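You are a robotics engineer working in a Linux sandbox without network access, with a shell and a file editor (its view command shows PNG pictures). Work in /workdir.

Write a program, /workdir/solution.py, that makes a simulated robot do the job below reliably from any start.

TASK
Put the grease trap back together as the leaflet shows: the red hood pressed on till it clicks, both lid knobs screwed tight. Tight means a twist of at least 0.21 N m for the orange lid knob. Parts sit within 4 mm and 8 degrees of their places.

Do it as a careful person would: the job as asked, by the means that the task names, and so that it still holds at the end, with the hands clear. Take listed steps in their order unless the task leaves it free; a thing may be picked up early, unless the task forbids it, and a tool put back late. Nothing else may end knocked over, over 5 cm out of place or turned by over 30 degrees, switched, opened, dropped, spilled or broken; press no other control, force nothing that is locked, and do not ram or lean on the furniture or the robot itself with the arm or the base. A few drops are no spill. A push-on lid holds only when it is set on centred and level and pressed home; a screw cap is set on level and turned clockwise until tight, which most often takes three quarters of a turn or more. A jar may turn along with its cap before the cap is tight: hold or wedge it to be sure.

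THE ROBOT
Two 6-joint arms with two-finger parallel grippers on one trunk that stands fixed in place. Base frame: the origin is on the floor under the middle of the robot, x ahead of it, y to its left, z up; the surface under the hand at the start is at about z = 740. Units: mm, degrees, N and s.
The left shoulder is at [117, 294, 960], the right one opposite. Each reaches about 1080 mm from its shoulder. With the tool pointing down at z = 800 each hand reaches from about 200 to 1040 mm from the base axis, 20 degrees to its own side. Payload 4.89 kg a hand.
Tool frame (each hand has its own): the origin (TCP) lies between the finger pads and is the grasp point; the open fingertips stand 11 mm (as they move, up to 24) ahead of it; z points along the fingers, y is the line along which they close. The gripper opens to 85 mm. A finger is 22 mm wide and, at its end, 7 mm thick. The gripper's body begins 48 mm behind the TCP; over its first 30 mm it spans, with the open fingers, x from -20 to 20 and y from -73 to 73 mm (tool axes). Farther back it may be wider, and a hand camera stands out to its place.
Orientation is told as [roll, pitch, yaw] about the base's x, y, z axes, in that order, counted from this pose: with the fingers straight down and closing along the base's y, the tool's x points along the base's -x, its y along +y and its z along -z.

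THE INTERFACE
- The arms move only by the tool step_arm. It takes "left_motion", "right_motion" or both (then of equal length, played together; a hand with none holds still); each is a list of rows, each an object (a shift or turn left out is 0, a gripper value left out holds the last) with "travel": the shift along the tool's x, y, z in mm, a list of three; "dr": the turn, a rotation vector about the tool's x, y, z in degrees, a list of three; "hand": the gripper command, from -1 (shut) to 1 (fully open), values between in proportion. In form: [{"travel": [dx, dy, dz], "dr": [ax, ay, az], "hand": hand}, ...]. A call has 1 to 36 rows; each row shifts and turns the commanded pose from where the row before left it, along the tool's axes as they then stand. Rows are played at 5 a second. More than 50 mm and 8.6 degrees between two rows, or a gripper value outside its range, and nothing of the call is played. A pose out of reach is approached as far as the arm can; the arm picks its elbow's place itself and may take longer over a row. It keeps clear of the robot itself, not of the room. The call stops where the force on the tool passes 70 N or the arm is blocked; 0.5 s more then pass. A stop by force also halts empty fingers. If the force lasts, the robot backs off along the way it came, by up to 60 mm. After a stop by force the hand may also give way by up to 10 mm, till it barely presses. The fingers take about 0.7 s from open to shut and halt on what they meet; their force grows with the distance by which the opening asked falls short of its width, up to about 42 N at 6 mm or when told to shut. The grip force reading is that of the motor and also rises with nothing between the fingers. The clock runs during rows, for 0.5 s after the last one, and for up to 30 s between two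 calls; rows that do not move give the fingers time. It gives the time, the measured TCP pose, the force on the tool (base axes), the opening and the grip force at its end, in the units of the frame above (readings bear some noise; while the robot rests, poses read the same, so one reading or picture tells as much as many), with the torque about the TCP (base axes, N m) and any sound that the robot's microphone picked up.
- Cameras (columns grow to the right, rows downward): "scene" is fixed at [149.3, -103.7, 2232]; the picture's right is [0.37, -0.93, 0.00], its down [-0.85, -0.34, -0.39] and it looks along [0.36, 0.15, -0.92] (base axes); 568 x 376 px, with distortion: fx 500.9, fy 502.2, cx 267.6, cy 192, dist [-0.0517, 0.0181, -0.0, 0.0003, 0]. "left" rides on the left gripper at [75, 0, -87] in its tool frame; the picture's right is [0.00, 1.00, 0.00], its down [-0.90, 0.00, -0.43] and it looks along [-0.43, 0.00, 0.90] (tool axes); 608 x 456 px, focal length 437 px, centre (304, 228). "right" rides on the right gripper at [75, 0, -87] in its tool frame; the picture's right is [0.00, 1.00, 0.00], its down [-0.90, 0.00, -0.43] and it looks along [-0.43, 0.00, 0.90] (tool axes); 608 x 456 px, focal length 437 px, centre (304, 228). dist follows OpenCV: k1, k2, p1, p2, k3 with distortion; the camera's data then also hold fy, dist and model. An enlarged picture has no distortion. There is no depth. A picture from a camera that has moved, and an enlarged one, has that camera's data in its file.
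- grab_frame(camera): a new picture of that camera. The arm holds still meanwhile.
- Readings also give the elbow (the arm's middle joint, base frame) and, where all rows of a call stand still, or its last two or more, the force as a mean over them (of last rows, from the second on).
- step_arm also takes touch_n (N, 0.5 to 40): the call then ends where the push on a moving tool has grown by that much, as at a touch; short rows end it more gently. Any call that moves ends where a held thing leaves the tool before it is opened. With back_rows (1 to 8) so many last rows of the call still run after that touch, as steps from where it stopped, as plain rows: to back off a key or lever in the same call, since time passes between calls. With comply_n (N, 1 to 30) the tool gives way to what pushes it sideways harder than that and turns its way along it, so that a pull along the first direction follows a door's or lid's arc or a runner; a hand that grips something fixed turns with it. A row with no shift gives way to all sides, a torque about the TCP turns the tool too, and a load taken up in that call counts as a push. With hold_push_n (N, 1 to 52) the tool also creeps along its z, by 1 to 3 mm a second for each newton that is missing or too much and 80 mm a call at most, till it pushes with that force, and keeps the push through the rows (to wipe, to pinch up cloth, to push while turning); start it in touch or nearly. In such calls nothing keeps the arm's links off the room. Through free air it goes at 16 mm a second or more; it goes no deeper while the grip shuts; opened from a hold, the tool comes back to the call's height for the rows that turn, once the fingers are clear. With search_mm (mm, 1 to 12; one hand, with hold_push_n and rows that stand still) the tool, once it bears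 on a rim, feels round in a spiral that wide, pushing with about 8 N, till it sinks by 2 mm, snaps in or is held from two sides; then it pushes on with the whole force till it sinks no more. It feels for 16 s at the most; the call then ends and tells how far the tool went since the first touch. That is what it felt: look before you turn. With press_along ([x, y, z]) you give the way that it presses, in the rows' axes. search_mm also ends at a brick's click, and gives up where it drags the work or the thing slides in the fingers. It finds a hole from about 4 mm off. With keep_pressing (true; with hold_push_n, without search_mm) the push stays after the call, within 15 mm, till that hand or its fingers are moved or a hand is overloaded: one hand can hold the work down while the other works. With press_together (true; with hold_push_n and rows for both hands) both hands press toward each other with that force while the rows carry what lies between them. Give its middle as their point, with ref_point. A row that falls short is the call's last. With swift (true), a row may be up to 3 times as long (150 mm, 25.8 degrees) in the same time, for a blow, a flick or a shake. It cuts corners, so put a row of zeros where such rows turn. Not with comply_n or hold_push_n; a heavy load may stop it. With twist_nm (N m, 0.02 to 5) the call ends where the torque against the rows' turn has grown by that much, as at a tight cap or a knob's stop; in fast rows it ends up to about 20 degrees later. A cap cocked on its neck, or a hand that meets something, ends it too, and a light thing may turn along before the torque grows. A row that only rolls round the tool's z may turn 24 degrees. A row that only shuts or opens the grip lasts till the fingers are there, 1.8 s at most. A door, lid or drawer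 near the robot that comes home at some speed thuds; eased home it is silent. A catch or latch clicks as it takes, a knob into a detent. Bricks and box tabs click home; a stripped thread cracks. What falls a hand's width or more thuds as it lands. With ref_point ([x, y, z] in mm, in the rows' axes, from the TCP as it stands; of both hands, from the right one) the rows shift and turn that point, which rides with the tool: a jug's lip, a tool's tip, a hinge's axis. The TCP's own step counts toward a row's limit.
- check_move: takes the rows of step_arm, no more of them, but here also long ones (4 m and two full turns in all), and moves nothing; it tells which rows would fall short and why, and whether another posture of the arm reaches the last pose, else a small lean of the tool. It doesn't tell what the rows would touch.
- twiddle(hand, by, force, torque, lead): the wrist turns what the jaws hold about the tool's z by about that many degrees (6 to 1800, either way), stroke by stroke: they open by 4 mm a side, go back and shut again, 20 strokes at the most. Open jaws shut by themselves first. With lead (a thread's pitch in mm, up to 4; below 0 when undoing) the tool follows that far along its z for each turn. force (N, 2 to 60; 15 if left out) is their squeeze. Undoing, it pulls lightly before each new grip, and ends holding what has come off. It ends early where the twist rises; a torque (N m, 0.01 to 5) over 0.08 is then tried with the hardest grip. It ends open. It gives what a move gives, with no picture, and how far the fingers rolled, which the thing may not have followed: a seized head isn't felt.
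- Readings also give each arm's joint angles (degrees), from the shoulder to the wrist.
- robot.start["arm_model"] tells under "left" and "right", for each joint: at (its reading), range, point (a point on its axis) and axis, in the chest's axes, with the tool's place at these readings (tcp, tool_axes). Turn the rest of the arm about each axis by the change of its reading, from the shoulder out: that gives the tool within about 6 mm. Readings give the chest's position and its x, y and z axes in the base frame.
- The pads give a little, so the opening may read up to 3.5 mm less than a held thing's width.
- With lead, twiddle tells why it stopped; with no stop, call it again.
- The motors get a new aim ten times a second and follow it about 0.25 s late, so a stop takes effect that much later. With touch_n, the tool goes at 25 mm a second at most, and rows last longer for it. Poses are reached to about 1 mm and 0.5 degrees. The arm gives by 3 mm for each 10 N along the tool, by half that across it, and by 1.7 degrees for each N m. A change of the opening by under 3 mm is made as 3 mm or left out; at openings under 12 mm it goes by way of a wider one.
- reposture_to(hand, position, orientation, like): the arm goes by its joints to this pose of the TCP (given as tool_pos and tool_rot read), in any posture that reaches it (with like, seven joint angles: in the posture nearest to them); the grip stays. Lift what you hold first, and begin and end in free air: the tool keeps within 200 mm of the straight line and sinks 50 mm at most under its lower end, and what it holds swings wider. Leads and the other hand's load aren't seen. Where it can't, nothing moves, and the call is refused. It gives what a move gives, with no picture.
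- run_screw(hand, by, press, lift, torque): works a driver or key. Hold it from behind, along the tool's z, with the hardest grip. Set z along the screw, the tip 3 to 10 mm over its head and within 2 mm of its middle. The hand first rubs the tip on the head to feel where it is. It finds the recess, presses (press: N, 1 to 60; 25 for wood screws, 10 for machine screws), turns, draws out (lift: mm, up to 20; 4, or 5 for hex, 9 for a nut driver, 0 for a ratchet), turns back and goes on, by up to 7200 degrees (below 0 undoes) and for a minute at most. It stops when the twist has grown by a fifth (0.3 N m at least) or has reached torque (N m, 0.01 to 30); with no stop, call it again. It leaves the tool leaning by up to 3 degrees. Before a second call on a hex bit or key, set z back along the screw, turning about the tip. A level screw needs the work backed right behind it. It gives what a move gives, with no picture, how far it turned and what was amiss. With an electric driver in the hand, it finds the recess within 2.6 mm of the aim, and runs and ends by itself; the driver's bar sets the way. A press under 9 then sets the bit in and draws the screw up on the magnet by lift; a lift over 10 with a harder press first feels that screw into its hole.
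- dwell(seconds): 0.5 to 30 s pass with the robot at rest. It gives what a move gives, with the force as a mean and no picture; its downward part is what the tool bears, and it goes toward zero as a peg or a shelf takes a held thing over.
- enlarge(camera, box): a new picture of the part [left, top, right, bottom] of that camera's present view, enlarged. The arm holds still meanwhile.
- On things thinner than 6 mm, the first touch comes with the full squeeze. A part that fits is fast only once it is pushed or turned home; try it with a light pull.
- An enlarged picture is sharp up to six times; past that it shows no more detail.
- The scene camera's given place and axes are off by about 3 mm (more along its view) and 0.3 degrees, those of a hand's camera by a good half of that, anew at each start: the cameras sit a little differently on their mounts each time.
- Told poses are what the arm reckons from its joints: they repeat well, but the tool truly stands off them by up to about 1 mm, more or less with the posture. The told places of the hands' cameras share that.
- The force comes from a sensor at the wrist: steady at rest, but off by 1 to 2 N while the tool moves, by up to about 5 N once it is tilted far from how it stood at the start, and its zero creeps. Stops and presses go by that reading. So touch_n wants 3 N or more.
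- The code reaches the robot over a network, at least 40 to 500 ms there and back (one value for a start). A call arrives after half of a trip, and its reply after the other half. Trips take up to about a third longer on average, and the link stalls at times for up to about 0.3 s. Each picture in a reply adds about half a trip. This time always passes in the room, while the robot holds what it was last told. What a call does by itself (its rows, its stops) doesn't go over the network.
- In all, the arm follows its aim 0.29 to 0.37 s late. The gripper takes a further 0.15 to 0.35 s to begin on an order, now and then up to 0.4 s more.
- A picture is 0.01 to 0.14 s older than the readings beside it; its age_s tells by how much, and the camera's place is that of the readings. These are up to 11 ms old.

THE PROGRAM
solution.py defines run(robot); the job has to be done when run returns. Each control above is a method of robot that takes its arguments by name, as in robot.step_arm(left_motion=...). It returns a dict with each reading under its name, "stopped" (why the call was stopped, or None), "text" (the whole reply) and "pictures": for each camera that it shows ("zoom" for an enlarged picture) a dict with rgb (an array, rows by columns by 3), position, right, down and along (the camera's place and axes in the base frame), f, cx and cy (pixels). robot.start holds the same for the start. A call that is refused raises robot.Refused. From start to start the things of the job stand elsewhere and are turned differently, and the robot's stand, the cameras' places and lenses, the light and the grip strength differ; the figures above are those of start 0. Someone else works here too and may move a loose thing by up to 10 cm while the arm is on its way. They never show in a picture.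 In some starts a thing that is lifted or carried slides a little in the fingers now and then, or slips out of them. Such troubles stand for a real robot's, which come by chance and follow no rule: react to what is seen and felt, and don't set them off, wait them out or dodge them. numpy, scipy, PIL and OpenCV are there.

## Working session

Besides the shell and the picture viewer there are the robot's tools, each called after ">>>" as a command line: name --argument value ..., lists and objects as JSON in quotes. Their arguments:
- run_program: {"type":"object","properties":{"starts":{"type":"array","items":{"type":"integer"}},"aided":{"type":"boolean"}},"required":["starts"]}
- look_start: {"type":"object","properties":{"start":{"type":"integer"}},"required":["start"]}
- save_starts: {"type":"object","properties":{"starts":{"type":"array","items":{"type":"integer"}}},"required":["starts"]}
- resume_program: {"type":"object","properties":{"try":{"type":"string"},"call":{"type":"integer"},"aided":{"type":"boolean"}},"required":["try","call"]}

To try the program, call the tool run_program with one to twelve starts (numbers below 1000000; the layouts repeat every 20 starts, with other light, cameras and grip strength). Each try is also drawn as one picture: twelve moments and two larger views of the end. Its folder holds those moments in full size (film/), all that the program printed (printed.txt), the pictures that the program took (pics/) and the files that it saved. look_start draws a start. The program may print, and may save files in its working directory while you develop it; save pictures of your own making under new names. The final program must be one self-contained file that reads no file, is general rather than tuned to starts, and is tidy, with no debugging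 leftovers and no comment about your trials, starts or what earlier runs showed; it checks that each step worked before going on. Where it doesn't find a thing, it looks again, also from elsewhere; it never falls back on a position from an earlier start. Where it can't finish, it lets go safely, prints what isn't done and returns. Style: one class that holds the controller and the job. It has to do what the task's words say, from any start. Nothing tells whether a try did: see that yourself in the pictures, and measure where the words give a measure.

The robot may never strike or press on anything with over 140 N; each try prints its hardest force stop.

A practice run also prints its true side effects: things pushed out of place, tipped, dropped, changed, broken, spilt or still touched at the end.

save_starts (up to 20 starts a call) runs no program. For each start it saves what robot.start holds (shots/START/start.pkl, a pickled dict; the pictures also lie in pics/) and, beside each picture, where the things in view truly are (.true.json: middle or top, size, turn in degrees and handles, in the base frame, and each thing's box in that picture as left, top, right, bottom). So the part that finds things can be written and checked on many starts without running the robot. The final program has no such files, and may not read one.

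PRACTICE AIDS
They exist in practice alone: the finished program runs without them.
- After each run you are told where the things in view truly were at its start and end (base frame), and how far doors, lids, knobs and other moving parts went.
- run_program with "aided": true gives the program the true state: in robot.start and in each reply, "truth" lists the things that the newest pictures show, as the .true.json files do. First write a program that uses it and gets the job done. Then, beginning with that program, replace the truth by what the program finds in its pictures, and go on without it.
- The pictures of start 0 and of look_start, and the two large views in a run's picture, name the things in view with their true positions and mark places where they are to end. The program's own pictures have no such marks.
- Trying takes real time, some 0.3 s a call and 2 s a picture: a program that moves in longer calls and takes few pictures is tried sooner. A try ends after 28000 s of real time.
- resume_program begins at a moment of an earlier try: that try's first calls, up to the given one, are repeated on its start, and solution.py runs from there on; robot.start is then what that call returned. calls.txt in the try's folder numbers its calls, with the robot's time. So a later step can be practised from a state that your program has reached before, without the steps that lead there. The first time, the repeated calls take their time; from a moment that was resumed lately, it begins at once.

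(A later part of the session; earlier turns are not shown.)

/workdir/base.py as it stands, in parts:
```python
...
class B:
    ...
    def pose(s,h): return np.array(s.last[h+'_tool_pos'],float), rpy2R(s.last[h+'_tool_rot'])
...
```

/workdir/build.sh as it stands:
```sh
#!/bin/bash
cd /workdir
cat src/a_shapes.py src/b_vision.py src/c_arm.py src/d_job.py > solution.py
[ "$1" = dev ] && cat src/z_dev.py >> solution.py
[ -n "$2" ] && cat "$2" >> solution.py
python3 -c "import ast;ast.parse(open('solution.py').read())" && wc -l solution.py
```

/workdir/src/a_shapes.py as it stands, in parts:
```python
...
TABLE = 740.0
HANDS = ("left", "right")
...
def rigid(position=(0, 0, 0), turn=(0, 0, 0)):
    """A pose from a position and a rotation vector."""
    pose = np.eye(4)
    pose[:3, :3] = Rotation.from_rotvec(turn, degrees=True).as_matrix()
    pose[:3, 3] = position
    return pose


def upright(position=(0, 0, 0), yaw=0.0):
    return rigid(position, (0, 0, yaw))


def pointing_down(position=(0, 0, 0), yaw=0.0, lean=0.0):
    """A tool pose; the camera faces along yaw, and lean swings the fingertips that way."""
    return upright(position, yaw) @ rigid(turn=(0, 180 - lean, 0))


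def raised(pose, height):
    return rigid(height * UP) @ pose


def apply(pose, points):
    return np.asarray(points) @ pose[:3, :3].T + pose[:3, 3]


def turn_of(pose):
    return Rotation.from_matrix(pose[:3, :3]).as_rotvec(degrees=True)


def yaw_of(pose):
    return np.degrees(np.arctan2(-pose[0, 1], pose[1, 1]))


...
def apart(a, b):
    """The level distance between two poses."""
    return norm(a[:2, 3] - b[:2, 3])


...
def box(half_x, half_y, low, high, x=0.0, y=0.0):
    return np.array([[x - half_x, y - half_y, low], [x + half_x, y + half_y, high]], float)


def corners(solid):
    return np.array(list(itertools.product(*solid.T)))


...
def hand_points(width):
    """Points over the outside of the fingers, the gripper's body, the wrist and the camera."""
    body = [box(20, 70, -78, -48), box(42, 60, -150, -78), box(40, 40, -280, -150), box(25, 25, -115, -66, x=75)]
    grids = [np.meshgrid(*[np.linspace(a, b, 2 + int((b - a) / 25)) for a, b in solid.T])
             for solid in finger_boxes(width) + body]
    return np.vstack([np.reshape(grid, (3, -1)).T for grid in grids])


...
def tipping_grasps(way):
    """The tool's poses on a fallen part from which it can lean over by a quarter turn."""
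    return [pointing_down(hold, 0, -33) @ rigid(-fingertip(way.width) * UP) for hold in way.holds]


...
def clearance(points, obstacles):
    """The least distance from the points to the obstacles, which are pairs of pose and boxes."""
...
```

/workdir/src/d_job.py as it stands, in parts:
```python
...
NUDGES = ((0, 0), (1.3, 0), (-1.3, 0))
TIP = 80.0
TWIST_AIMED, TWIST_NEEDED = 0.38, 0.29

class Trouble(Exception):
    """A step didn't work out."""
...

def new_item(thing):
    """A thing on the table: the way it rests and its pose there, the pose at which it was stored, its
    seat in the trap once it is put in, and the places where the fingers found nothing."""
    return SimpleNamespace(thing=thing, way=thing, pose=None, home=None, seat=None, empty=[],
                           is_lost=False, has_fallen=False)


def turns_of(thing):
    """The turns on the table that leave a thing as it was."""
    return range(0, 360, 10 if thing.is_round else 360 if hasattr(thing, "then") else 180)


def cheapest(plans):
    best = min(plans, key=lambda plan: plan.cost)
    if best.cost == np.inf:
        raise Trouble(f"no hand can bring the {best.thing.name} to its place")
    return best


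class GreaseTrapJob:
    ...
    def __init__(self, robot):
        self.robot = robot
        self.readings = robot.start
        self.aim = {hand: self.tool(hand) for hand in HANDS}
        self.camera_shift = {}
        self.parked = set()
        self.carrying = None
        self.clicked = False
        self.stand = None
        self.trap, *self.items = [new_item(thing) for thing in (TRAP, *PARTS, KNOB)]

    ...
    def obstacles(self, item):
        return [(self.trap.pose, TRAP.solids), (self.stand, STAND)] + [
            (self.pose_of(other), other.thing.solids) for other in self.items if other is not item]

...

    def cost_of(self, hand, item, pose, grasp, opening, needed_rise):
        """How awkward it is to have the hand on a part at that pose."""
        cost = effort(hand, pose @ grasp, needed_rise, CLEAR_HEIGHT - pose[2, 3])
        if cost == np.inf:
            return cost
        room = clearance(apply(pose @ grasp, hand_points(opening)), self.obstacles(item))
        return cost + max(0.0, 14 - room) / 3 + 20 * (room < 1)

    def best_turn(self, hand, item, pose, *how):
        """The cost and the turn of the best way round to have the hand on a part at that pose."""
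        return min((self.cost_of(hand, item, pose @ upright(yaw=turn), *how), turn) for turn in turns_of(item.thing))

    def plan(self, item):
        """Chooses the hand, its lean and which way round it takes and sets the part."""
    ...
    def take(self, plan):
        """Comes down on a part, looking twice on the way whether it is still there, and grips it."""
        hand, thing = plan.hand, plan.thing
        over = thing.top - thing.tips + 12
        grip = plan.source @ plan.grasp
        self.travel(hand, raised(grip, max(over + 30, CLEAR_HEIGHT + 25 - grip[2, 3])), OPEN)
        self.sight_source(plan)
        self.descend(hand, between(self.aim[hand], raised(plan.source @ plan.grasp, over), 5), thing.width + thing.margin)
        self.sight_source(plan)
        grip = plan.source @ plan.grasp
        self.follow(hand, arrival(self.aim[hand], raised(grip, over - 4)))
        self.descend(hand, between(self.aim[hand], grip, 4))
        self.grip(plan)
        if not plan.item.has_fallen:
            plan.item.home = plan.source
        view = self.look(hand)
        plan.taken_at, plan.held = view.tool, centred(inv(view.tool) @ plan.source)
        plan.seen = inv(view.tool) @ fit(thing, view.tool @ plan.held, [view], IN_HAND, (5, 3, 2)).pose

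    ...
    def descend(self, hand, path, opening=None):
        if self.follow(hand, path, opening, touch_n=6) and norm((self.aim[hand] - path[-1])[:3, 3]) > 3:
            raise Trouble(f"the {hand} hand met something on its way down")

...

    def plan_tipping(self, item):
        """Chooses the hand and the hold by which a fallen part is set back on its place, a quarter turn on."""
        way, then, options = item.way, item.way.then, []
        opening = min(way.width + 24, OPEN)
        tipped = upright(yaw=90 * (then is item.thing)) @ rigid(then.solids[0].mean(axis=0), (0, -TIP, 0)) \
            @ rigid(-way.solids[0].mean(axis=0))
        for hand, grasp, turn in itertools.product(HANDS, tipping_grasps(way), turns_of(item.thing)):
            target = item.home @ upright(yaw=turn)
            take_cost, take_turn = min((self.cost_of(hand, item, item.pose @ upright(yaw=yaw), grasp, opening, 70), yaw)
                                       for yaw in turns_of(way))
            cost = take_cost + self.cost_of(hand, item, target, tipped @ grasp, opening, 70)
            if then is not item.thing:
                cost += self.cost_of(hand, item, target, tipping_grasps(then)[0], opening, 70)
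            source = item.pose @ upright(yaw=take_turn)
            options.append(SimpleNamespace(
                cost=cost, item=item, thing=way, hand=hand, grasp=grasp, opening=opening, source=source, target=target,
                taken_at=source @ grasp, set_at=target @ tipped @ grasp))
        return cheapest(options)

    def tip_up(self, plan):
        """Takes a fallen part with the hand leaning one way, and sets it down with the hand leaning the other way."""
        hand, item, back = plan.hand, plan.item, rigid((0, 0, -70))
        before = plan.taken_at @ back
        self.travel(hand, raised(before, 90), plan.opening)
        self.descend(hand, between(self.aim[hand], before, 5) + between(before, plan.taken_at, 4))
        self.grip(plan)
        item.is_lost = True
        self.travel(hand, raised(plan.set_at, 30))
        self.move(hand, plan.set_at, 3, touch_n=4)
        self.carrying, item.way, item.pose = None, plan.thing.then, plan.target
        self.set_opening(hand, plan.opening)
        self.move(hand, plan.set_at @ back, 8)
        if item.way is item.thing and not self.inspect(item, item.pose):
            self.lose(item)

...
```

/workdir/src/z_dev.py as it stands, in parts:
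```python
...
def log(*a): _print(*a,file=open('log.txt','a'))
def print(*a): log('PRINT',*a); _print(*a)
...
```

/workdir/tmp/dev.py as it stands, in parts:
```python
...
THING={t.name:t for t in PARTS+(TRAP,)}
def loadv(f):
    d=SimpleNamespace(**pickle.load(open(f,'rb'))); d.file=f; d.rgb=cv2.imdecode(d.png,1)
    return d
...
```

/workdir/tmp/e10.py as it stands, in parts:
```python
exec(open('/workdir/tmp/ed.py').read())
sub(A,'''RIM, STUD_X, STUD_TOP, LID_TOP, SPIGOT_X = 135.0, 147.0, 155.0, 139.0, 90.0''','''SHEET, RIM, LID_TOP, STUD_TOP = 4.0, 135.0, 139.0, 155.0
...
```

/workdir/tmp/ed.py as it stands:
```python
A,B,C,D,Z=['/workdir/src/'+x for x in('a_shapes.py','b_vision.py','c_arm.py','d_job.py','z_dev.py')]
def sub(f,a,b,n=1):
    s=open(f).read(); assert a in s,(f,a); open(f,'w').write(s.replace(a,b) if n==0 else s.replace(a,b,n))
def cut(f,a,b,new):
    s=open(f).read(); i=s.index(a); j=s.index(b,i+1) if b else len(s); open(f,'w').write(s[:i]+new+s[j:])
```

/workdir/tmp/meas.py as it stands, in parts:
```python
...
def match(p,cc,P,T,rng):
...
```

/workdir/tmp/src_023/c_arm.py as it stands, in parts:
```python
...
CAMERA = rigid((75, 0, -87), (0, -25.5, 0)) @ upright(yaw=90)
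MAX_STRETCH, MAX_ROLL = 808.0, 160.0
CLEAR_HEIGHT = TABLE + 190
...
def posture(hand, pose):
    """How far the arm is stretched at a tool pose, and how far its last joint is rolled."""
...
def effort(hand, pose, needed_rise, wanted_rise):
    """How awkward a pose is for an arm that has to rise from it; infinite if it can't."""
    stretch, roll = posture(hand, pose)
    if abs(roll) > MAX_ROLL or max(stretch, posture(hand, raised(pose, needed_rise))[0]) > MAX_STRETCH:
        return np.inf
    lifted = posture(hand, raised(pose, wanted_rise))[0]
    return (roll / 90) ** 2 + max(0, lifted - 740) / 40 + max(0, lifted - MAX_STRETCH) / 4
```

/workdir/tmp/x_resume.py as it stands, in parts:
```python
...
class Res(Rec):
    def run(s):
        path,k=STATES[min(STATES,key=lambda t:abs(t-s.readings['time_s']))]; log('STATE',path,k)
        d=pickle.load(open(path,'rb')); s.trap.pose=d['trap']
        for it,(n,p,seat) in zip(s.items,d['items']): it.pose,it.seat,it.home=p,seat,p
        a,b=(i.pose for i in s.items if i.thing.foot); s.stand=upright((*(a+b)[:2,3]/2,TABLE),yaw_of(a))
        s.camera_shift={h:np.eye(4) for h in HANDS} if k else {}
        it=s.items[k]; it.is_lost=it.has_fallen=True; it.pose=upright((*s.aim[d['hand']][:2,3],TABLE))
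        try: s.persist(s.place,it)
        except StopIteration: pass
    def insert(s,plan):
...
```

```bash
cd /workdir && grep -v "view\|^   #.* 1 {}" runs/026_start9/log.txt | cut -c1-170 | head -40; echo; grep -v view runs/027_start14/log.txt | cut -c1-170 | head -24
```

```text
STATE /workdir/runs/024_start9/v008.pkl 6
SEARCH lid knob
   #1 61.4 r 4 {} [412.9, -715.7, 1119.8] [-0.1, 0.1, -40.2] F [0.4, 0.1, 0.1] [-0.03, 0.07, -0.01] w 85.1
   #2 63.2 l 4 {} [695.4, 202.9, 995.7] [0.1, -0.1, -18.8] F [0.4, 0.3, -0.1] [-0.03, 0.05, 0.01] w 85.1
   cand lid knob []
   #4 67.4 l 12 {} [695.5, 202.7, 995.7] [0.2, -0.2, 51.1] F [0.2, -0.1, 0.0] [0.04, 0.03, 0.02] w 85.1
   cand lid knob [(0.9, [4], 709.7, 318.0, 739.9, 0.0)]
RIGHTING left 13.1 [721.6 318.  767.3] 0 -33 [556.1 521.4 770.8] -110 47
   #6 72.8 l 12 {} [760.0, 318.5, 916.2] [-0.1, 32.8, 0.0] F [-1.9, -1.5, 1.9] [0.14, -0.38, -0.12] w 56.4
   #7 81.0 l 36 {'touch_n': 6} [724.5, 319.1, 769.9] [-0.1, 32.8, 0.0] F [-1.2, -1.3, 2.1] [0.12, -0.32, -0.1] w 56.4
   #8 82.5 l 3 {'touch_n': 6} [722.2, 318.4, 766.6] [-0.1, 32.8, 0.0] F [-1.7, -1.2, 2.1] [0.13, -0.37, -0.1] w 56.4
   #10 92.4 l 33 {} [556.2, 521.4, 800.8] [-0.2, -46.7, -109.8] F [0.2, -1.5, 3.2] [0.42, -0.06, -0.1] w 30.8
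   #11 95.8 l 12 {'touch_n': 4} [556.2, 521.7, 771.6] [-0.2, -46.7, -109.8] F [0.2, -2.0, 4.1] [0.48, -0.07, -0.09] w 30.8 stopped in row 12 (left hand): the force on the
   #13 100.7 l 11 {} [573.8, 569.4, 818.6] [-0.2, -46.7, -109.8] F [0.0, -2.2, 2.8] [0.44, -0.05, -0.12] w 56.0
RIGHTING left 7.0 [545.7 492.8 771.6] -110 -33 [543.9 517.3 765.1] -60 47
   #14 105.5 l 19 {} [533.4, 457.3, 920.1] [0.2, 32.6, -109.7] F [-1.2, 0.7, -1.6] [0.08, -0.19, -0.09] w 56.0
   #15 113.6 l 36 {'touch_n': 6} [546.4, 493.2, 771.9] [0.0, 33.3, -109.8] F [-0.8, 0.7, -2.1] [0.12, -0.18, -0.07] w 56.0
   #16 115.0 l 2 {'touch_n': 6} [546.4, 493.1, 771.9] [0.0, 33.3, -109.9] F [-0.9, 0.5, -2.1] [0.14, -0.19, -0.07] w 56.0
   #18 123.7 l 27 {} [544.3, 517.6, 794.8] [-0.3, -47.1, -60.0] F [1.7, -0.3, 1.3] [0.16, 0.3, -0.16] w 30.8
   #19 126.9 l 12 {'touch_n': 4} [544.5, 518.2, 766.6] [-0.3, -47.1, -60.0] F [2.2, -0.8, 1.7] [0.14, 0.3, -0.16] w 30.8 stopped in row 12 (left hand): the force on the t
   #21 131.8 l 11 {} [518.3, 561.3, 812.6] [-0.1, -47.1, -60.0] F [2.1, -0.4, 0.4] [0.09, 0.27, -0.2] w 56.0
   #22 136.6 l 19 {} [521.0, 500.4, 996.0] [0.1, 0.1, 9.9] F [0.2, 0.3, -0.1] [-0.03, 0.03, 0.01] w 84.7
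   cand lid knob [(0.98, [], 548.6, 508.1, 739.9, 0.0)]
PLAN lid knob left lean 0 cost 0.4 yaws 30 -9
   #24 140.4 l 6 {} [549.3, 508.4, 954.6] [-0.1, 0.0, 30.0] F [0.0, -0.3, 0.2] [0.06, -0.02, 0.01] w 84.7
   cand lid knob [(0.93, [], 548.7, 507.6, 739.9, 30.0)]
   #26 149.1 l 35 {'touch_n': 6} [549.2, 508.3, 793.1] [-0.1, 0.0, 30.0] F [0.2, -0.5, 0.7] [0.09, 0.03, 0.02] w 56.0
   cand lid knob [(0.94, [], 549.0, 507.6, 740.1, 0.0)]
   #28 151.8 l 5 {} [548.8, 508.3, 789.0] [-0.1, 0.1, 30.2] F [-0.2, -0.1, -0.2] [0.03, -0.04, 0.02] w 56.0
   #29 154.3 l 8 {'touch_n': 6} [549.3, 508.4, 768.5] [-0.1, 0.0, 30.2] F [0.3, -0.4, 1.0] [0.06, 0.03, 0.02] w 56.0
   #32 160.8 l 16 {} [548.8, 507.5, 828.4] [-0.1, 0.0, 30.2] F [0.2, 0.0, 0.6] [0.03, 0.02, 0.01] w 31.2
HELD [548.3 507.1 799.8] ([550.0, 508.0, 808.0], -165.0, 2, [799.0, 817.0])

STATE /workdir/runs/024_start14/v020.pkl 1
SEARCH hood
   #1 155.0 r 4 {} [412.2, -715.6, 1120.7] [-0.1, -0.1, -40.0] F [-0.6, 0.4, -0.4] [-0.07, -0.1, -0.02] w 85.3
   #2 157.7 l 8 {} [540.9, 139.2, 1004.9] [0.1, -0.2, -30.6] F [-0.1, -0.4, -0.6] [0.05, -0.02, 0.03] w 85.3
   cand hood [(0.53, [3], 508.3, 249.7, 744.0, 0.0)]
   #4 162.0 l 12 {} [541.1, 139.0, 1005.2] [0.2, -0.2, 39.5] F [0.8, -0.8, -0.6] [0.11, 0.1, 0.02] w 85.3
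   cand hood [(1.1, [3], 505.2, 253.8, 743.9, 0.0)]
RIGHTING left 27.3 [500.9 261.2 774.7] 120 -33 [487.9 283.  778.4] -20 47
   #6 169.0 l 16 {} [481.7, 295.0, 924.5] [-0.2, 32.7, 119.8] F [0.6, -0.6, -0.1] [0.02, 0.1, 0.04] w 74.3
   #7 177.2 l 36 {'touch_n': 6} [500.1, 263.9, 778.2] [0.0, 33.1, 119.9] F [0.3, -0.7, 1.2] [0.11, 0.11, 0.06] w 74.3
   #8 178.8 l 3 {'touch_n': 6} [500.9, 262.4, 774.4] [0.0, 33.1, 119.9] F [1.3, -0.3, 0.7] [0.04, 0.22, -0.02] w 74.3
   #9 181.3 l 1 {} [500.9, 262.4, 774.6] [0.1, 33.1, 119.9] F [1.3, -0.6, 0.9] [0.1, 0.23, -0.01] w 49.1
   #10 189.4 l 35 {} [487.8, 283.4, 808.5] [-0.1, -46.9, -19.7] F [0.7, -1.0, 0.3] [0.07, 0.15, 0.12] w 49.1
   #11 192.7 l 13 {'touch_n': 4} [487.6, 283.5, 780.2] [-0.1, -46.9, -19.7] F [0.5, -1.0, 0.8] [0.06, 0.08, 0.14] w 49.1 stopped in row 13 (left hand): the force on the t
   #12 194.4 l 1 {} [487.6, 283.5, 780.2] [-0.1, -46.9, -19.7] F [0.1, -0.8, 0.4] [0.05, 0.1, 0.13] w 74.3
   #13 195.8 l 11 {} [484.6, 284.0, 783.0] [-0.1, -46.9, -19.7] F [0.1, -1.0, 0.1] [0.07, 0.06, 0.14] w 74.3
RIGHTING left 25.2 [512.9 273.9 779.8] -20 -33 [494.6 284.5 767.6] -40 47
   #14 200.8 l 19 {} [548.4, 261.5, 928.6] [0.0, 32.9, -19.8] F [-0.1, 0.4, 0.0] [-0.03, -0.02, 0.06] w 74.3
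   #15 204.0 l 36 {'touch_n': 6} [548.7, 262.4, 884.0] [-0.1, 32.9, -19.9] F [0.4, 2.7, 0.1] [-0.13, 0.05, 0.11] w 74.1 stopped in row 12 (left hand): the force on the to
PRINT Trouble: the left hand met something on its way down.
SEARCH hood
   #16 207.2 l 11 {} [474.4, 285.7, 1005.6] [0.2, 0.3, -18.1] F [0.5, -0.3, 0.2] [0.04, 0.06, 0.03] w 85.3
   cand hood [(0.85, [1], 505.7, 279.3, 740.0, -20.6)]
RIGHTING left 25.2 [515.6 275.6 777.8] -21 -33 [494.6 284.5 767.6] -40 47
```

View /workdir/runs/027_start14/film.png

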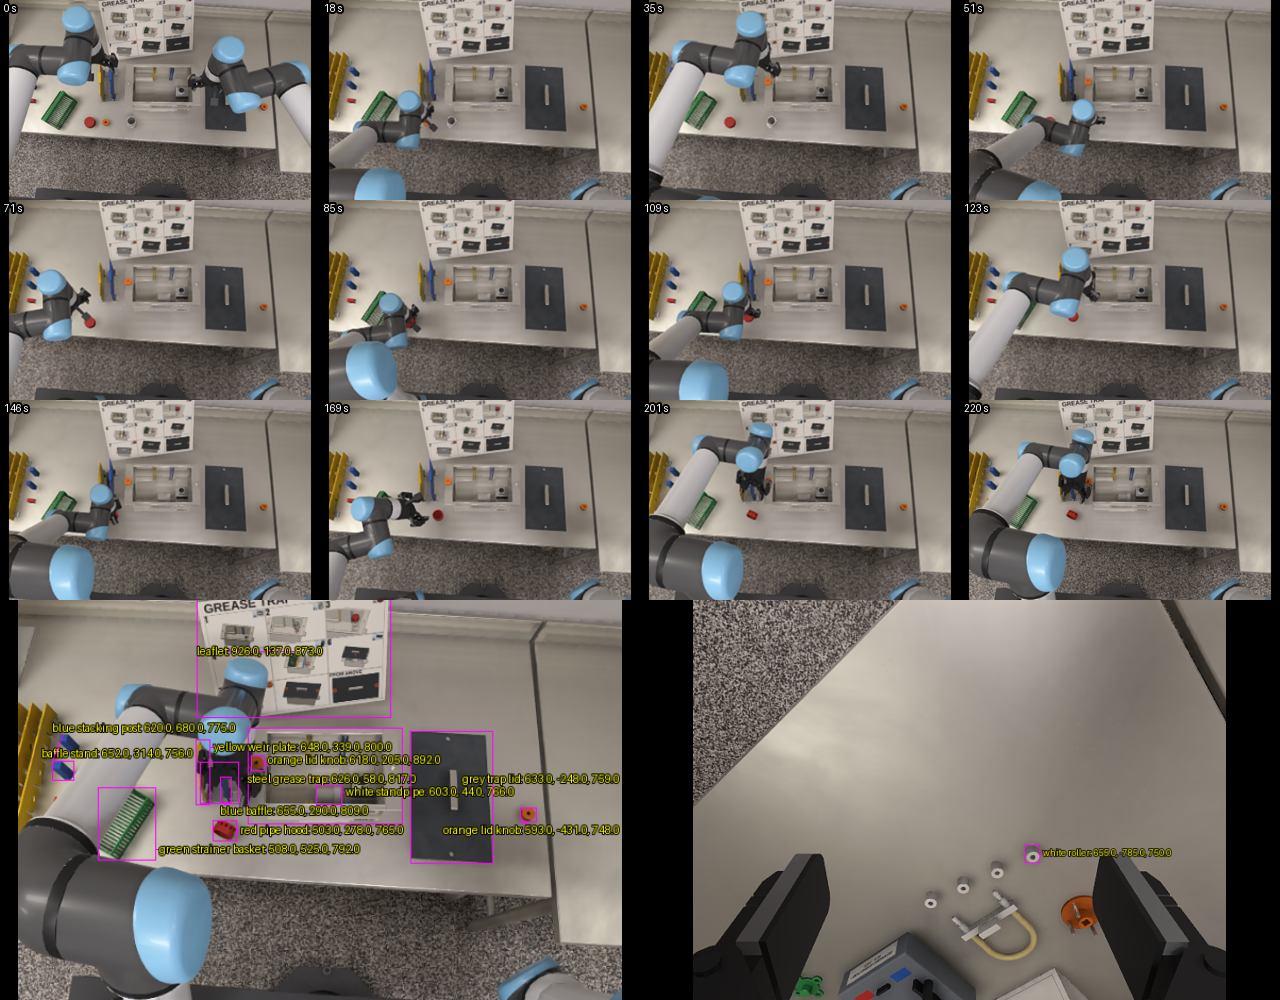

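```bash
cd /workdir && grep "#13 " runs/027_start14/log.txt; sed -n '74,80p' runs/027_start14/calls.txt | cut -c1-400; ls runs/027_start14 runs/027_start14/film | head -40
```

```text
   #13 195.8 l 11 {} [484.6, 284.0, 783.0] [-0.1, -46.9, -19.7] F [0.1, -1.0, 0.1] [0.07, 0.06, 0.14] w 74.3
74 192.7 s step_arm
75 194.4 s step_arm
76 195.8 s step_arm
77 200.8 s step_arm
78 204.0 s step_arm
79 207.2 s step_arm
80 207.5 s grab_frame
runs/027_start14:
calls.txt
film
film.png
log.txt
pics
printed.txt
solution.py
v001.pkl
v002.pkl
v003.pkl

runs/027_start14/film:
00_0s.png
01_18s.png
02_35s.png
03_51s.png
04_71s.png
05_85s.png
06_109s.png
07_123s.png
08_146s.png
09_169s.png
10_201s.png
11_220s.png
```

```bash
cd /workdir && cat > tmp/q24.py <<'EOF'
exec(open('tmp/dev.py').read()); import re
print(posture('left',pointing_down((484.6,284,783),-19.7,46.9)))
R=[]
for f in glob.glob('runs/0[12][3589]_start*/log.txt')+glob.glob('runs/026*/log.txt'):
    for l in open(f):
        m=re.match(r'\s+#\d+ [\d.]+ ([lr]) \d+ \{.*?\} (\[.*?\]) (\[.*?\])',l)
        if m:
            p,r=eval(m[2]),eval(m[3]); R.append((posture({'l':'left','r':'right'}[m[1]],pointing_down(p,r[2],-r[1]))[0],p,r,f))
R.sort(key=lambda x:x[0]); print(len(R)); [print(round(x[0]),x[1:]) for x in R[:40:4]]
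EOF
python3 tmp/q24.py
```

```text
(np.float64(177.3772312144885), np.float64(-33.050479768653986))
8491
181 ([278.9, 619.7, 794.9], [-0.1, -0.1, 69.9], 'runs/023_start33/log.txt')
198 ([279.4, 620.1, 828.0], [-0.1, 0.0, 69.9], 'runs/023_start33/log.txt')
214 ([397.3, 421.5, 763.9], [0.2, -0.1, 20.1], 'runs/023_start31/log.txt')
223 ([396.6, 421.4, 794.0], [0.1, 0.2, 20.1], 'runs/023_start31/log.txt')
228 ([403.0, 352.1, 763.5], [0.0, 0.0, 9.8], 'runs/018_start12/log.txt')
236 ([403.4, 352.5, 793.6], [0.0, 0.0, 10.3], 'runs/018_start12/log.txt')
241 ([421.1, 421.0, 768.0], [0.0, 0.1, 20.2], 'runs/018_start4/log.txt')
246 ([420.7, 421.7, 789.2], [0.0, 0.1, 20.2], 'runs/018_start4/log.txt')
264 ([214.3, 771.3, 767.0], [-0.2, 0.0, 89.8], 'runs/023_start33/log.txt')
269 ([214.4, 771.3, 787.8], [0.3, 0.1, 90.3], 'runs/023_start33/log.txt')
```

```bash
cd /workdir && grep -n "survey\|PLAN\|PRINT\|SEARCH\|sits\|FELL" runs/023_start33/log.txt | cut -c1-160; grep -n "279\.\|214\.[34]" runs/023_start33/log.txt | cut -c1-150 | head
```

```text
49:survey trap [552.  519.7 739. ] -38.3
50:survey standpipe [279.1 620.5 739.9] -0.0
51:survey hood [470.1 350.  739.8] 0.0
52:survey blue baffle [433.6 716.  746.2] 39.0
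53:survey yellow weir plate [403.2 751.3 745.9] 40.3
54:survey basket [288.3 857.9 739.5] 171.6
55:survey lid [769.8 309.8 740. ] 46.6
56:survey lid knob [828.2 136.8 739.9] -0.0
57:survey lid knob [215.4 770.3 739.9] -0.0
58:PLAN standpipe left lean 0 cost 1.4 yaws 70 -38
95:sits standpipe True looks 1 ([623.0, 465.0, 813.0], -102.0, 0, [784.0, 842.0])
96:PLAN hood left lean 0 cost 2.1 yaws 10 -38
119:sits hood True looks 1 ([624.0, 465.0, 846.0], -20.0, 0, [833.0, 859.0])
124:PLAN blue baffle left lean 0 cost 4.6 yaws 39 52
148:sits blue baffle True looks 1 ([589.0, 492.0, 807.0], -38.0, 0, [744.0, 871.0])
149:PLAN yellow weir plate left lean 0 cost 0.1 yaws 40 52
173:sits yellow weir plate True looks 1 ([525.0, 541.0, 798.0], -38.0, 0, [744.0, 853.0])
174:PLAN basket left lean 0 cost 3.8 yaws -8 52
198:sits basket True looks 1 ([487.0, 573.0, 814.0], -38.0, 0, [762.0, 866.0])
199:PLAN lid left lean 0 cost 0.8 yaws 47 -38
223:sits lid True looks 1 ([553.0, 521.0, 894.0], -38.0, 0, [875.0, 913.0])
224:PLAN lid knob left lean 0 cost 1.9 yaws -10 12
247:sits lid knob True looks 1 ([668.0, 430.0, 892.0], 50.0, 0, [884.0, 901.0])
306:sits lid knob True looks 1 ([668.0, 430.0, 887.0], 23.0, 0, [879.0, 896.0])
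308:PLAN lid knob left lean 0 cost 1.7 yaws 90 42
331:sits lid knob True looks 1 ([437.0, 611.0, 892.0], 176.0, 0, [884.0, 901.0])
388:sits lid knob True looks 1 ([437.0, 611.0, 887.0], 148.0, 0, [879.0, 896.0])
390:PRINT The grease trap is back together.
32:   cand standpipe [(0.88, 279.9, 619.2, -0.0)]
33:   cand standpipe [(0.95, 279.1, 620.5, -0.0)]
50:survey standpipe [279.1 620.5 739.9] -0.0
73:   #40 90.8 l 12 {} [279.4, 620.0, 954.5] [-0.1, -0.1, 70.0] F [0.4, -0.2, 0.0] [0.04, 0.05, 0.0] w 85.1
75:   cand standpipe [(0.94, 279.5, 620.2, 0.0), (0.94, 279.5, 620.2, 70.0)]
76:   #42 97.2 l 27 {'touch_n': 6} [279.4, 620.0, 832.0] [-0.1, -0.1, 70.1] F [0.6, 0.3, -0.1] [-0.03, 0.08, 0.01] w 64.4
78:   cand standpipe [(0.8, 279.5, 620.0, 70.0), (0.8, 279.5, 619.9, -180.0)]
79:   #44 99.2 l 5 {} [279.4, 620.1, 828.0] [-0.1, 0.0, 69.9] F [0.4, 0.2, -0.4] [-0.02, 0.04, 0.01] w 64.4
315:   #205 506.2 l 5 {} [214.4, 771.3, 787.8] [0.3, 0.1, 90.3] F [0.3, 0.1, 0.0] [0.0, 0.02, 0.02] w 56.0
316:   #206 508.5 l 8 {'touch_n': 6} [214.3, 771.3, 767.0] [-0.2, 0.0, 89.8] F [0.6, -0.2, 0.7] [0.05, 0.05, 0.01] w 56.0
```

```bash
cd /workdir && cat > tmp/e11.py <<'EOF'
exec(open('/workdir/tmp/ed.py').read())
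sub(C,'MAX_STRETCH, MAX_ROLL = 808.0, 160.0','MIN_STRETCH, MAX_STRETCH, MAX_ROLL = 178.0, 808.0, 160.0')
sub(C,'''    if abs(roll) > MAX_ROLL or max(stretch, posture(hand, raised(pose, needed_rise))[0]) > MAX_STRETCH:
        return np.inf
    lifted = posture(hand, raised(pose, wanted_rise))[0]
    return (roll / 90) ** 2 + max(0, lifted - 740) / 40 + max(0, lifted - MAX_STRETCH) / 4''','''    needed, wanted = (posture(hand, raised(pose, rise))[0] for rise in (needed_rise, wanted_rise))
    if abs(roll) > MAX_ROLL or stretch < MIN_STRETCH or max(stretch, needed) > MAX_STRETCH:
        return np.inf
    return (roll / 90) ** 2 + max(0, 250 - stretch, wanted - 740) / 40 + max(0, wanted - MAX_STRETCH) / 4''')
cut(D,'def new_item','def cheapest','''def new_item(thing):
    """A thing on the table: the way it rests and its pose there, its seat in the trap
    once it is put in, and the places where the fingers found nothing."""
    return SimpleNamespace(thing=thing, way=thing, pose=None, seat=None, empty=[], is_lost=False, has_fallen=False)


''')
sub(D,'''        if not plan.item.has_fallen:
            plan.item.home = plan.source
''','')
sub(D,'''        return min((self.cost_of(hand, item, pose @ upright(yaw=turn), *how), turn) for turn in turns_of(item.thing))''','''        step = 10 if item.way.is_round else 180 if item.way is item.thing else 360
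        return min((self.cost_of(hand, item, pose @ upright(yaw=turn), *how), turn) for turn in range(0, 360, step))''')
cut(D,'    def plan_tipping(','    def tip_up(','''    def free_spots(self, item):
        """The roomiest places on the table among those where parts have stood and midway between them."""
        places = [other.pose[:2, 3] for other in self.items]
        spots = [upright((*(a + b) / 2, TABLE)) for a, b in itertools.combinations_with_replacement(places, 2)]
        return sorted(spots, key=lambda spot: -clearance([spot[:3, 3]], self.obstacles(item)))[:6]

    def plan_tipping(self, item):
        """Chooses the hand, the hold and the spot for giving a fallen part a quarter turn."""
        way, then, options = item.way, item.way.then, []
        opening = way.width + 24
        tipped = upright(yaw=90 * (then is item.thing)) @ rigid(then.solids[0].mean(axis=0), (0, -TIP, 0)) \\
            @ rigid(-way.solids[0].mean(axis=0))
        targets = [spot @ upright(yaw=yaw) for spot in self.free_spots(item) for yaw in range(0, 360, 20)]
        for hand, grasp in itertools.product(HANDS, tipping_grasps(way)):
            take_cost, turn = self.best_turn(hand, item, item.pose, grasp, opening, 70)
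            source = item.pose @ upright(yaw=turn)
            needed = [tipped @ grasp, BACK_OFF @ tipped @ grasp] + (tipping_grasps(then) if then is not item.thing else [])
            for target in targets:
                cost = take_cost + sum(self.cost_of(hand, item, target, tool, opening, 70) for tool in needed)
                options.append(SimpleNamespace(
                    cost=cost, item=item, thing=way, hand=hand, opening=opening, grasp=grasp, source=source,
                    target=target, taken_at=source @ grasp, set_at=target @ tipped @ grasp))
        return cheapest(options)

'''.replace('BACK_OFF @ tipped @ grasp','tipped @ grasp @ BACK_OFF'))
sub(D,'TIP = 80.0\n','TIP, BACK_OFF = 80.0, rigid((0, 0, -70))\n')
sub(D,'''        hand, item, back = plan.hand, plan.item, rigid((0, 0, -70))
        before = plan.taken_at @ back
''','''        hand, item, before = plan.hand, plan.item, plan.taken_at @ BACK_OFF
''')
sub(D,'plan.set_at @ back, 8','plan.set_at @ BACK_OFF, 8')
sub('/workdir/tmp/mk_resume.py','it.pose,it.seat,it.home=p,seat,p','it.pose,it.seat=p,seat')
sub('/workdir/tmp/mk_resume.py','except StopIteration: pass','except (StopIteration,Trouble): pass')
EOF
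python3 tmp/e11.py && python3 tmp/mk_resume.py >/dev/null && ./build.sh dev tmp/x_resume.py
```

```text
1330 solution.py
```

>>> resume_program --try "024_start14" --call 63 --aided true

```text
start 14: the program ran to its end; ended at 234 s after 21 calls; force stops 0; side effects: trap basket is still touched; picture: runs/028_start14/film.png
truly, at the start (base frame, mm): steel grease trap middle [626.0, 58.0, 817.0], turned -87.0 degrees; yellow weir plate middle [648.0, 339.0, 800.0], turned -82.0 degrees; blue baffle middle [655.0, 290.0, 809.0], turned -82.0 degrees; green strainer basket middle [508.0, 525.0, 792.0], turned 66.0 degrees; white standpipe middle [474.0, 185.0, 769.0], turned 107.0 degrees; grey trap lid middle [633.0, -248.0, 759.0], turned 0.0 degrees; red pipe hood middle [464.0, 380.0, 753.0], turned -7.0 degrees; orange lid knob middle [469.0, 306.0, 748.0], turned -68.0 degrees; orange lid knob middle [593.0, -431.0, 748.0], turned 39.0 degrees; baffle stand middle [652.0, 314.0, 756.0], turned -82.0 degrees; leaflet middle [926.0, 137.0, 873.0], turned -78.0 degrees
truly, at the end (base frame, mm): steel grease trap middle [626.0, 58.0, 817.0], turned -87.0 degrees; yellow weir plate middle [648.0, 339.0, 800.0], turned -82.0 degrees; blue baffle middle [655.0, 290.0, 809.0], turned -82.0 degrees; green strainer basket middle [507.0, 522.0, 792.0], turned 66.0 degrees; white standpipe middle [603.0, 44.0, 766.0], turned -1.0 degrees; grey trap lid middle [633.0, -248.0, 759.0], turned 0.0 degrees; red pipe hood middle [504.0, 388.0, 765.0], turned 143.0 degrees; orange lid knob middle [618.0, 205.0, 892.0], turned -116.0 degrees; orange lid knob middle [593.0, -431.0, 748.0], turned 39.0 degrees; baffle stand middle [652.0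, 314.0, 756.0], turned -82.0 degrees; blue stacking post middle [620.0, 680.0, 775.0], turned -90.0 degrees; blue stacking post middle [690.0, 680.0, 775.0], turned -90.0 degrees; yellow divider middle [615.0, 746.0, 776.0], turned 0.0 degrees; yellow divider middle [615.0, 782.0, 776.0], turned 0.0 degrees; divider stand middle [615.0, 800.0, 753.0], turned -90.0 degrees; yellow divider middle [615.0, 818.0, 776.0], turned 0.0 degrees
Trouble: the left hand met something on its way down.
Trouble: the left hand met something on its way down.
Trouble: the left hand met something on its way down.
```

>>> resume_program --try "024_start11" --call 91 --aided true

```text
start 11: the program ran to its end; ended at 316 s after 39 calls; force stops 0; side effects: trap hood on the floor; trap basket is still touched; picture: runs/029_start11/film.png
truly, at the start (base frame, mm): steel grease trap middle [615.0, -26.0, 817.0], turned 81.0 degrees; yellow weir plate middle [710.0, 248.0, 800.0], turned -88.0 degrees; blue baffle middle [712.0, 198.0, 809.0], turned -88.0 degrees; green strainer basket middle [638.0, 413.0, 792.0], turned -22.0 degrees; white standpipe middle [487.0, 402.0, 769.0], turned 21.0 degrees; grey trap lid middle [558.0, -369.0, 759.0], turned 0.0 degrees; red pipe hood middle [397.0, 421.0, 753.0], turned -137.0 degrees; orange lid knob middle [530.0, 254.0, 748.0], turned -48.0 degrees; orange lid knob middle [671.0, -531.0, 748.0], turned 132.0 degrees; baffle stand middle [711.0, 223.0, 756.0], turned -88.0 degrees; blue stacking post middle [640.0, 580.0, 775.0], turned -90.0 degrees; blue stacking post middle [570.0, 580.0, 775.0], turned -90.0 degrees; red clip middle [500.0, 575.0, 752.0], turned -90.0 degrees; yellow divider middle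 [565.0, 646.0, 776.0], turned 0.0 degrees
truly, at the end (base frame, mm): steel grease trap middle [615.0, -26.0, 817.0], turned 81.0 degrees; yellow weir plate middle [619.0, 1.0, 784.0], turned 27.0 degrees; blue baffle middle [740.0, 151.0, 761.0], turned -96.0 degrees; green strainer basket middle [866.0, 327.0, 851.0], turned 3.0 degrees; white standpipe middle [560.0, 233.0, 769.0], turned 67.0 degrees; grey trap lid middle [558.0, -369.0, 759.0], turned 0.0 degrees; orange lid knob middle [433.0, 253.0, 748.0], turned -50.0 degrees; orange lid knob middle [671.0, -531.0, 748.0], turned 132.0 degrees; baffle stand middle [709.0, 222.0, 756.0], turned -88.0 degrees; blue stacking post middle [640.0, 580.0, 775.0], turned -90.0 degrees; blue stacking post middle [570.0, 580.0, 775.0], turned -90.0 degrees; leaflet middle [931.0, -104.0, 873.0], turned -89.0 degrees
```

>>> resume_program --try "024_start7" --call 89 --aided true

```text
start 7: the program ran to its end; ended at 214 s after 12 calls; force stops 0; side effects: trap body is still touched; picture: runs/030_start7/film.png
truly, at the start (base frame, mm): steel grease trap middle [694.0, 157.0, 817.0], turned -82.0 degrees; yellow weir plate middle [789.0, 446.0, 800.0], turned -69.0 degrees; blue baffle middle [807.0, 400.0, 809.0], turned -69.0 degrees; green strainer basket middle [792.0, 611.0, 792.0], turned -5.0 degrees; white standpipe middle [620.0, 590.0, 769.0], turned 32.0 degrees; grey trap lid middle [672.0, -170.0, 759.0], turned -8.0 degrees; red pipe hood middle [584.0, 420.0, 753.0], turned -134.0 degrees; orange lid knob middle [622.0, 508.0, 748.0], turned 60.0 degrees; orange lid knob middle [577.0, -334.0, 748.0], turned 16.0 degrees; baffle stand middle [798.0, 423.0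, 756.0], turned -69.0 degrees; blue stacking post middle [670.0, 780.0, 775.0], turned -90.0 degrees
truly, at the end (base frame, mm): steel grease trap middle [694.0, 157.0, 817.0], turned -82.0 degrees; yellow weir plate middle [789.0, 446.0, 800.0], turned -69.0 degrees; blue baffle middle [807.0, 400.0, 809.0], turned -69.0 degrees; green strainer basket middle [792.0, 611.0, 792.0], turned -5.0 degrees; white standpipe middle [594.0, 721.0, 762.0], turned -133.0 degrees; grey trap lid middle [672.0, -170.0, 759.0], turned -8.0 degrees; red pipe hood middle [646.0, 221.0, 757.0], turned 175.0 degrees; orange lid knob middle [670.0, 45.0, 752.0], turned -121.0 degrees; orange lid knob middle [577.0, -334.0, 748.0], turned 16.0 degrees; baffle stand middle [798.0, 423.0, 756.0], turned -69.0 degrees; leaflet middle [1024.0, 93.0, 873.0], turned -88.0 degrees
Trouble: the left hand met something on its way down.
Trouble: the left hand met something on its way down.
Trouble: the left hand met something on its way down.
```

```bash
cd /workdir && for r in runs/028* runs/029* runs/030*; do echo == $r; grep -v "view\|^   #" $r/log.txt | cut -c1-170 | head -24; grep stopped $r/log.txt | cut -c1-130; done
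```

```text
== runs/028_start14
STATE /workdir/runs/024_start14/v020.pkl 1
SEARCH hood
   cand hood [(0.59, [3], 508.4, 249.6, 744.0, -0.0)]
   cand hood [(1.07, [3], 505.1, 254.5, 740.3, 0.0)]
RIGHTING left 8.3 [500.8 261.9 771.1] 120 -33 [498.5 375.9 776.4] 60 47
RIGHTING left 2.5 [511.8 398.9 777.8] 60 -33 [484.2 347.3 765.6] 50 47
PRINT Trouble: the left hand met something on its way down.
SEARCH hood
   cand hood [(0.87, [1], 505.8, 389.0, 740.1, 59.6)]
RIGHTING left 2.3 [511.1 398.1 777.8] 60 -33 [484.2 347.3 765.6] 50 47
PRINT Trouble: the left hand met something on its way down.
RIGHTING left 2.3 [511.1 398.1 777.8] 60 -33 [484.2 347.3 765.6] 50 47
PRINT Trouble: the left hand met something on its way down.
   #11 189.4 l 12 {'touch_n': 4} [498.4, 376.3, 779.8] [-0.2, -47.1, 60.2] F [-0.2, -0.7, -0.9] [0.23, -0.14, 0.0] w 49.1 stopped 
   #15 206.5 l 36 {'touch_n': 6} [518.9, 412.7, 802.3] [0.1, 32.6, 60.0] F [1.1, 0.8, 1.8] [-0.03, 0.07, 0.0] w 74.3 stopped in ro
   #19 222.9 l 36 {'touch_n': 6} [519.2, 411.7, 802.8] [-0.1, 33.0, 59.7] F [0.5, 1.0, 1.9] [-0.02, 0.03, 0.05] w 74.3 stopped in 
   #21 233.6 l 36 {'touch_n': 6} [520.2, 413.0, 802.7] [-0.1, 33.1, 59.7] F [-0.3, 1.3, 1.9] [-0.06, -0.05, 0.13] w 74.3 stopped i
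== runs/029_start11
STATE /workdir/runs/024_start11/v029.pkl 4
SEARCH basket
   cand basket []
   cand basket []
   cand basket []
   cand basket [(0.85, [5], 859.0, 326.2, 740.3, 99.3), (0.59, [5], 842.8, 323.5, 740.2, 99.9), (0.54, [5], 879.7, 329.6, 740.1, 99.3)]
   cand basket [(0.97, [5], 858.4, 327.4, 740.5, 99.3), (0.71, [5], 874.9, 330.0, 740.1, 99.2), (0.7, [5], 822.6, 321.2, 740.1, 99.6)]
RIGHTING left 0.8 [778.5 357.8 794.1] 99 -33 [839.7 399.3 812.6] 10 47
   cand basket [(0.72, [], 865.4, 328.2, 740.5, 93.3)]
PLAN basket left lean 0 cost 4.7 yaws -87 -9
   cand basket [(0.83, [], 865.7, 326.9, 741.3, -86.6), (0.67, [], 862.7, 378.2, 740.5, 93.4), (0.58, [], 863.9, 357.6, 740.5, 93.4)]
   cand basket [(0.83, [], 865.5, 326.8, 741.6, -86.6), (0.56, [], 861.6, 391.4, 740.7, 93.3), (0.54, [], 863.3, 372.6, 740.6, 92.9)]
HELD [865.6 326.8 801. ] ([866.0, 327.0, 851.0], 3.0, 0, [799.0, 904.0])
   #25 281.9 l 12 {'touch_n': 4} [839.7, 399.2, 820.8] [0.0, -47.3, 10.2] F [0.9, -0.3, 2.6] [0.09, 0.12, 0.01] w 5.1 stopped in r
== runs/030_start7
STATE /workdir/runs/024_start7/v028.pkl 1
SEARCH hood
   cand hood [(0.9, [], 642.8, 220.8, 744.2, 0.0)]
PLAN hood left lean 0 cost 25.4 yaws -10 -82
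   cand hood [(0.75, [], 643.3, 219.6, 744.4, -10.0)]
PRINT Trouble: the left hand met something on its way down.
PLAN hood left lean 0 cost 25.4 yaws -10 -82
   cand hood [(0.77, [], 643.4, 219.6, 744.4, -10.0)]
PRINT Trouble: the left hand met something on its way down.
PLAN hood left lean 0 cost 25.4 yaws -10 -82
   cand hood [(0.78, [], 643.5, 219.5, 744.3, -0.0)]
PRINT Trouble: the left hand met something on its way down.
   #6 195.6 l 33 {'touch_n': 6} [643.5, 220.4, 848.7] [0.0, 0.2, -9.9] F [0.5, -0.8, 0.4] [0.09, 0.05, -0.02] w 70.5 stopped in ro
   #9 204.7 l 33 {'touch_n': 6} [643.3, 219.9, 848.3] [0.1, 0.0, -9.9] F [0.0, -0.9, 1.3] [0.09, -0.01, -0.02] w 70.5 stopped in r
   #12 213.7 l 33 {'touch_n': 6} [643.1, 219.5, 848.4] [0.1, -0.2, -9.9] F [-0.6, -0.4, 0.5] [0.07, -0.11, 0.01] w 70.5 stopped in
```

```bash
cd /workdir && cat > tmp/q25.py <<'EOF'
exec(open('tmp/dev.py').read()); exec(open('src/d_job.py').read())
d=loadv('runs/024_start14/v020.pkl')
for n,p,s in d.items: print(n,p[:3,3].round(),round(yaw_of(p)))
T=pointing_down((511.1,398.1,777.8),60,-33); P=apply(T,hand_points(74))
for n,p,s in d.items: print(n,clearance(P,[(p,THING[n].solids)]))
EOF
python3 tmp/q25.py
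```

```text
standpipe [474. 186. 742.] -3
hood [503. 278. 742.] -60
blue baffle [655. 290. 746.] 8
yellow weir plate [648. 339. 746.] 8
basket [508. 525. 740.] 156
lid [ 633. -248.  740.] 0
lid knob [469. 308. 741.] 0
lid knob [ 593. -431.  740.] 39
standpipe 161.22769004809663
hood 57.60060217955776
blue baffle 76.8367216428365
yellow weir plate 27.33937456777909
basket 11.216269556441125
lid 512.4783546692523
lid knob 66.32844566857523
lid knob 769.8058031715096
```

```bash
cd /workdir && cat >> tmp/q25.py <<'EOF'
print(apply(T,[(75,0,-87),(0,0,-100),(0,0,-240)]).round(), apply(T,corners(box(25,25,-115,-66,x=75))).round())
print(apply(inv(d.items[4][1]),apply(T,corners(box(25,25,-115,-66,x=75)))).round())
EOF
python3 tmp/q25.py | tail -19; grep "#15 \|#14 " runs/028_start14/log.txt
```

```text
lid knob 769.8058031715096
[[503. 385. 892.]
 [538. 445. 862.]
 [576. 511. 979.]] [[543. 404. 901.]
 [530. 380. 860.]
 [500. 429. 901.]
 [486. 405. 860.]
 [522. 367. 929.]
 [509. 344. 888.]
 [479. 392. 929.]
 [465. 369. 888.]]
[[-81.  97. 161.]
 [-79. 123. 120.]
 [-32.  91. 161.]
 [-29. 118. 120.]
 [-77. 138. 189.]
 [-74. 165. 148.]
 [-27. 133. 189.]
 [-25. 160. 148.]]
   #14 199.5 l 20 {} [530.5, 432.0, 926.2] [0.1, 32.9, 60.0] F [0.5, 0.6, 1.6] [0.01, 0.01, 0.04] w 74.3
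   #15 206.5 l 36 {'touch_n': 6} [518.9, 412.7, 802.3] [0.1, 32.6, 60.0] F [1.1, 0.8, 1.8] [-0.03, 0.07, 0.0] w 74.3 stopped in row 31 (left hand): the force on the tool changed by as much as was asked; the 
```

View /workdir/runs/028_start14/film/11_234s.png

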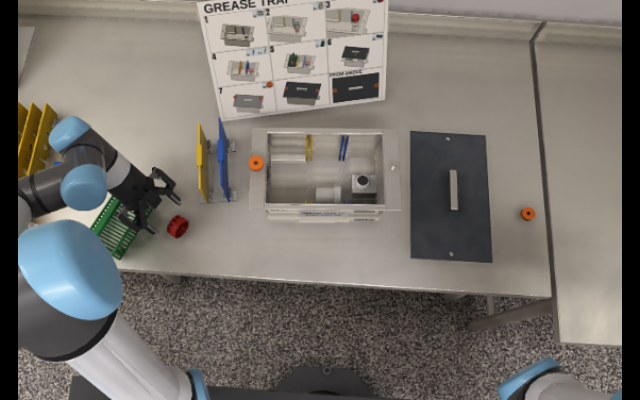

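```bash
cd /workdir && cat > tmp/e12.py <<'EOF'
exec(open('/workdir/tmp/ed.py').read())
cut(D,'    def cost_of(','    def best_turn(','''    def cost_of(self, hand, item, pose, grasp, opening, needed_rise):
        """How awkward it is to have the hand on a part at that pose."""
        tool = pose @ grasp
        cost = effort(hand, tool, needed_rise, CLEAR_HEIGHT - pose[2, 3])
        if cost == np.inf:
            return cost
        room = clearance(apply(tool, hand_points(opening)), self.obstacles(item))
        wanted_room = 14 if item.way is item.thing else 35
        was_blocked = any(apart(tool, other) < 30 and norm(turn_of(inv(tool) @ other)) < 25 for other in self.blocked)
        return cost + max(0.0, wanted_room - room) / 3 + 20 * (room < 1) + 10 * was_blocked

''')
sub(D,'''            raise Trouble(f"the {hand} hand met something on its way down")''','''            self.blocked.append(path[-1])
            raise Trouble(f"the {hand} hand met something on its way down")''')
sub(D,'''        self.parked = set()
''','''        self.parked = set()
        self.blocked = []
''')
EOF
python3 tmp/e12.py && ./build.sh dev tmp/x_resume.py; cat > tmp/r.sh <<'EOF'
#!/bin/bash
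for n in "$@"; do r=$(ls -d runs/${n}_*); echo == $r; grep -v "view\|^   #" $r/log.txt | cut -c1-170 | head -${L:-24}; grep stopped $r/log.txt | cut -c1-130 | head; done
EOF
chmod +x tmp/r.sh
```

```text
1335 solution.py
```

>>> resume_program --try "024_start14" --call 63 --aided true

```text
start 14: the program ran to its end; ended at 258 s after 33 calls; force stops 0; side effects: trap hood is still touched; picture: runs/031_start14/film.png
truly, at the start (base frame, mm): steel grease trap middle [626.0, 58.0, 817.0], turned -87.0 degrees; yellow weir plate middle [648.0, 339.0, 800.0], turned -82.0 degrees; blue baffle middle [655.0, 290.0, 809.0], turned -82.0 degrees; green strainer basket middle [508.0, 525.0, 792.0], turned 66.0 degrees; white standpipe middle [474.0, 185.0, 769.0], turned 107.0 degrees; grey trap lid middle [633.0, -248.0, 759.0], turned 0.0 degrees; red pipe hood middle [464.0, 380.0, 753.0], turned -7.0 degrees; orange lid knob middle [469.0, 306.0, 748.0], turned -68.0 degrees; orange lid knob middle [593.0, -431.0, 748.0], turned 39.0 degrees; baffle stand middle [652.0, 314.0, 756.0], turned -82.0 degrees; leaflet middle [926.0, 137.0, 873.0], turned -78.0 degrees
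truly, at the end (base frame, mm): steel grease trap middle [626.0, 58.0, 817.0], turned -87.0 degrees; yellow weir plate middle [648.0, 339.0, 800.0], turned -82.0 degrees; blue baffle middle [655.0, 290.0, 809.0], turned -82.0 degrees; green strainer basket middle [508.0, 525.0, 792.0], turned 66.0 degrees; white standpipe middle [603.0, 44.0, 766.0], turned -1.0 degrees; grey trap lid middle [633.0, -248.0, 759.0], turned 0.0 degrees; red pipe hood middle [497.0, 443.0, 813.0], turned -172.0 degrees; orange lid knob middle [618.0, 205.0, 892.0], turned -116.0 degrees; orange lid knob middle [593.0, -431.0, 748.0], turned 39.0 degrees; baffle stand middle [652.0, 314.0, 756.0], turned -82.0 degrees; red clip middle [550.0, 675.0, 752.0], turned -90.0 degrees; blue stacking post middle [620.0, 680.0, 775.0], turned -90.0 degrees; blue stacking post middle [690.0, 680.0, 775.0], turned -90.0 degrees; yellow divider middle [615.0, 746.0, 776.0], turned 0.0 degrees; yellow divider middle [615.0, 782.0, 776.0], turned 0.0 degrees; divider stand middle [615.0, 800.0, 753.0], turned -90.0 degrees
```

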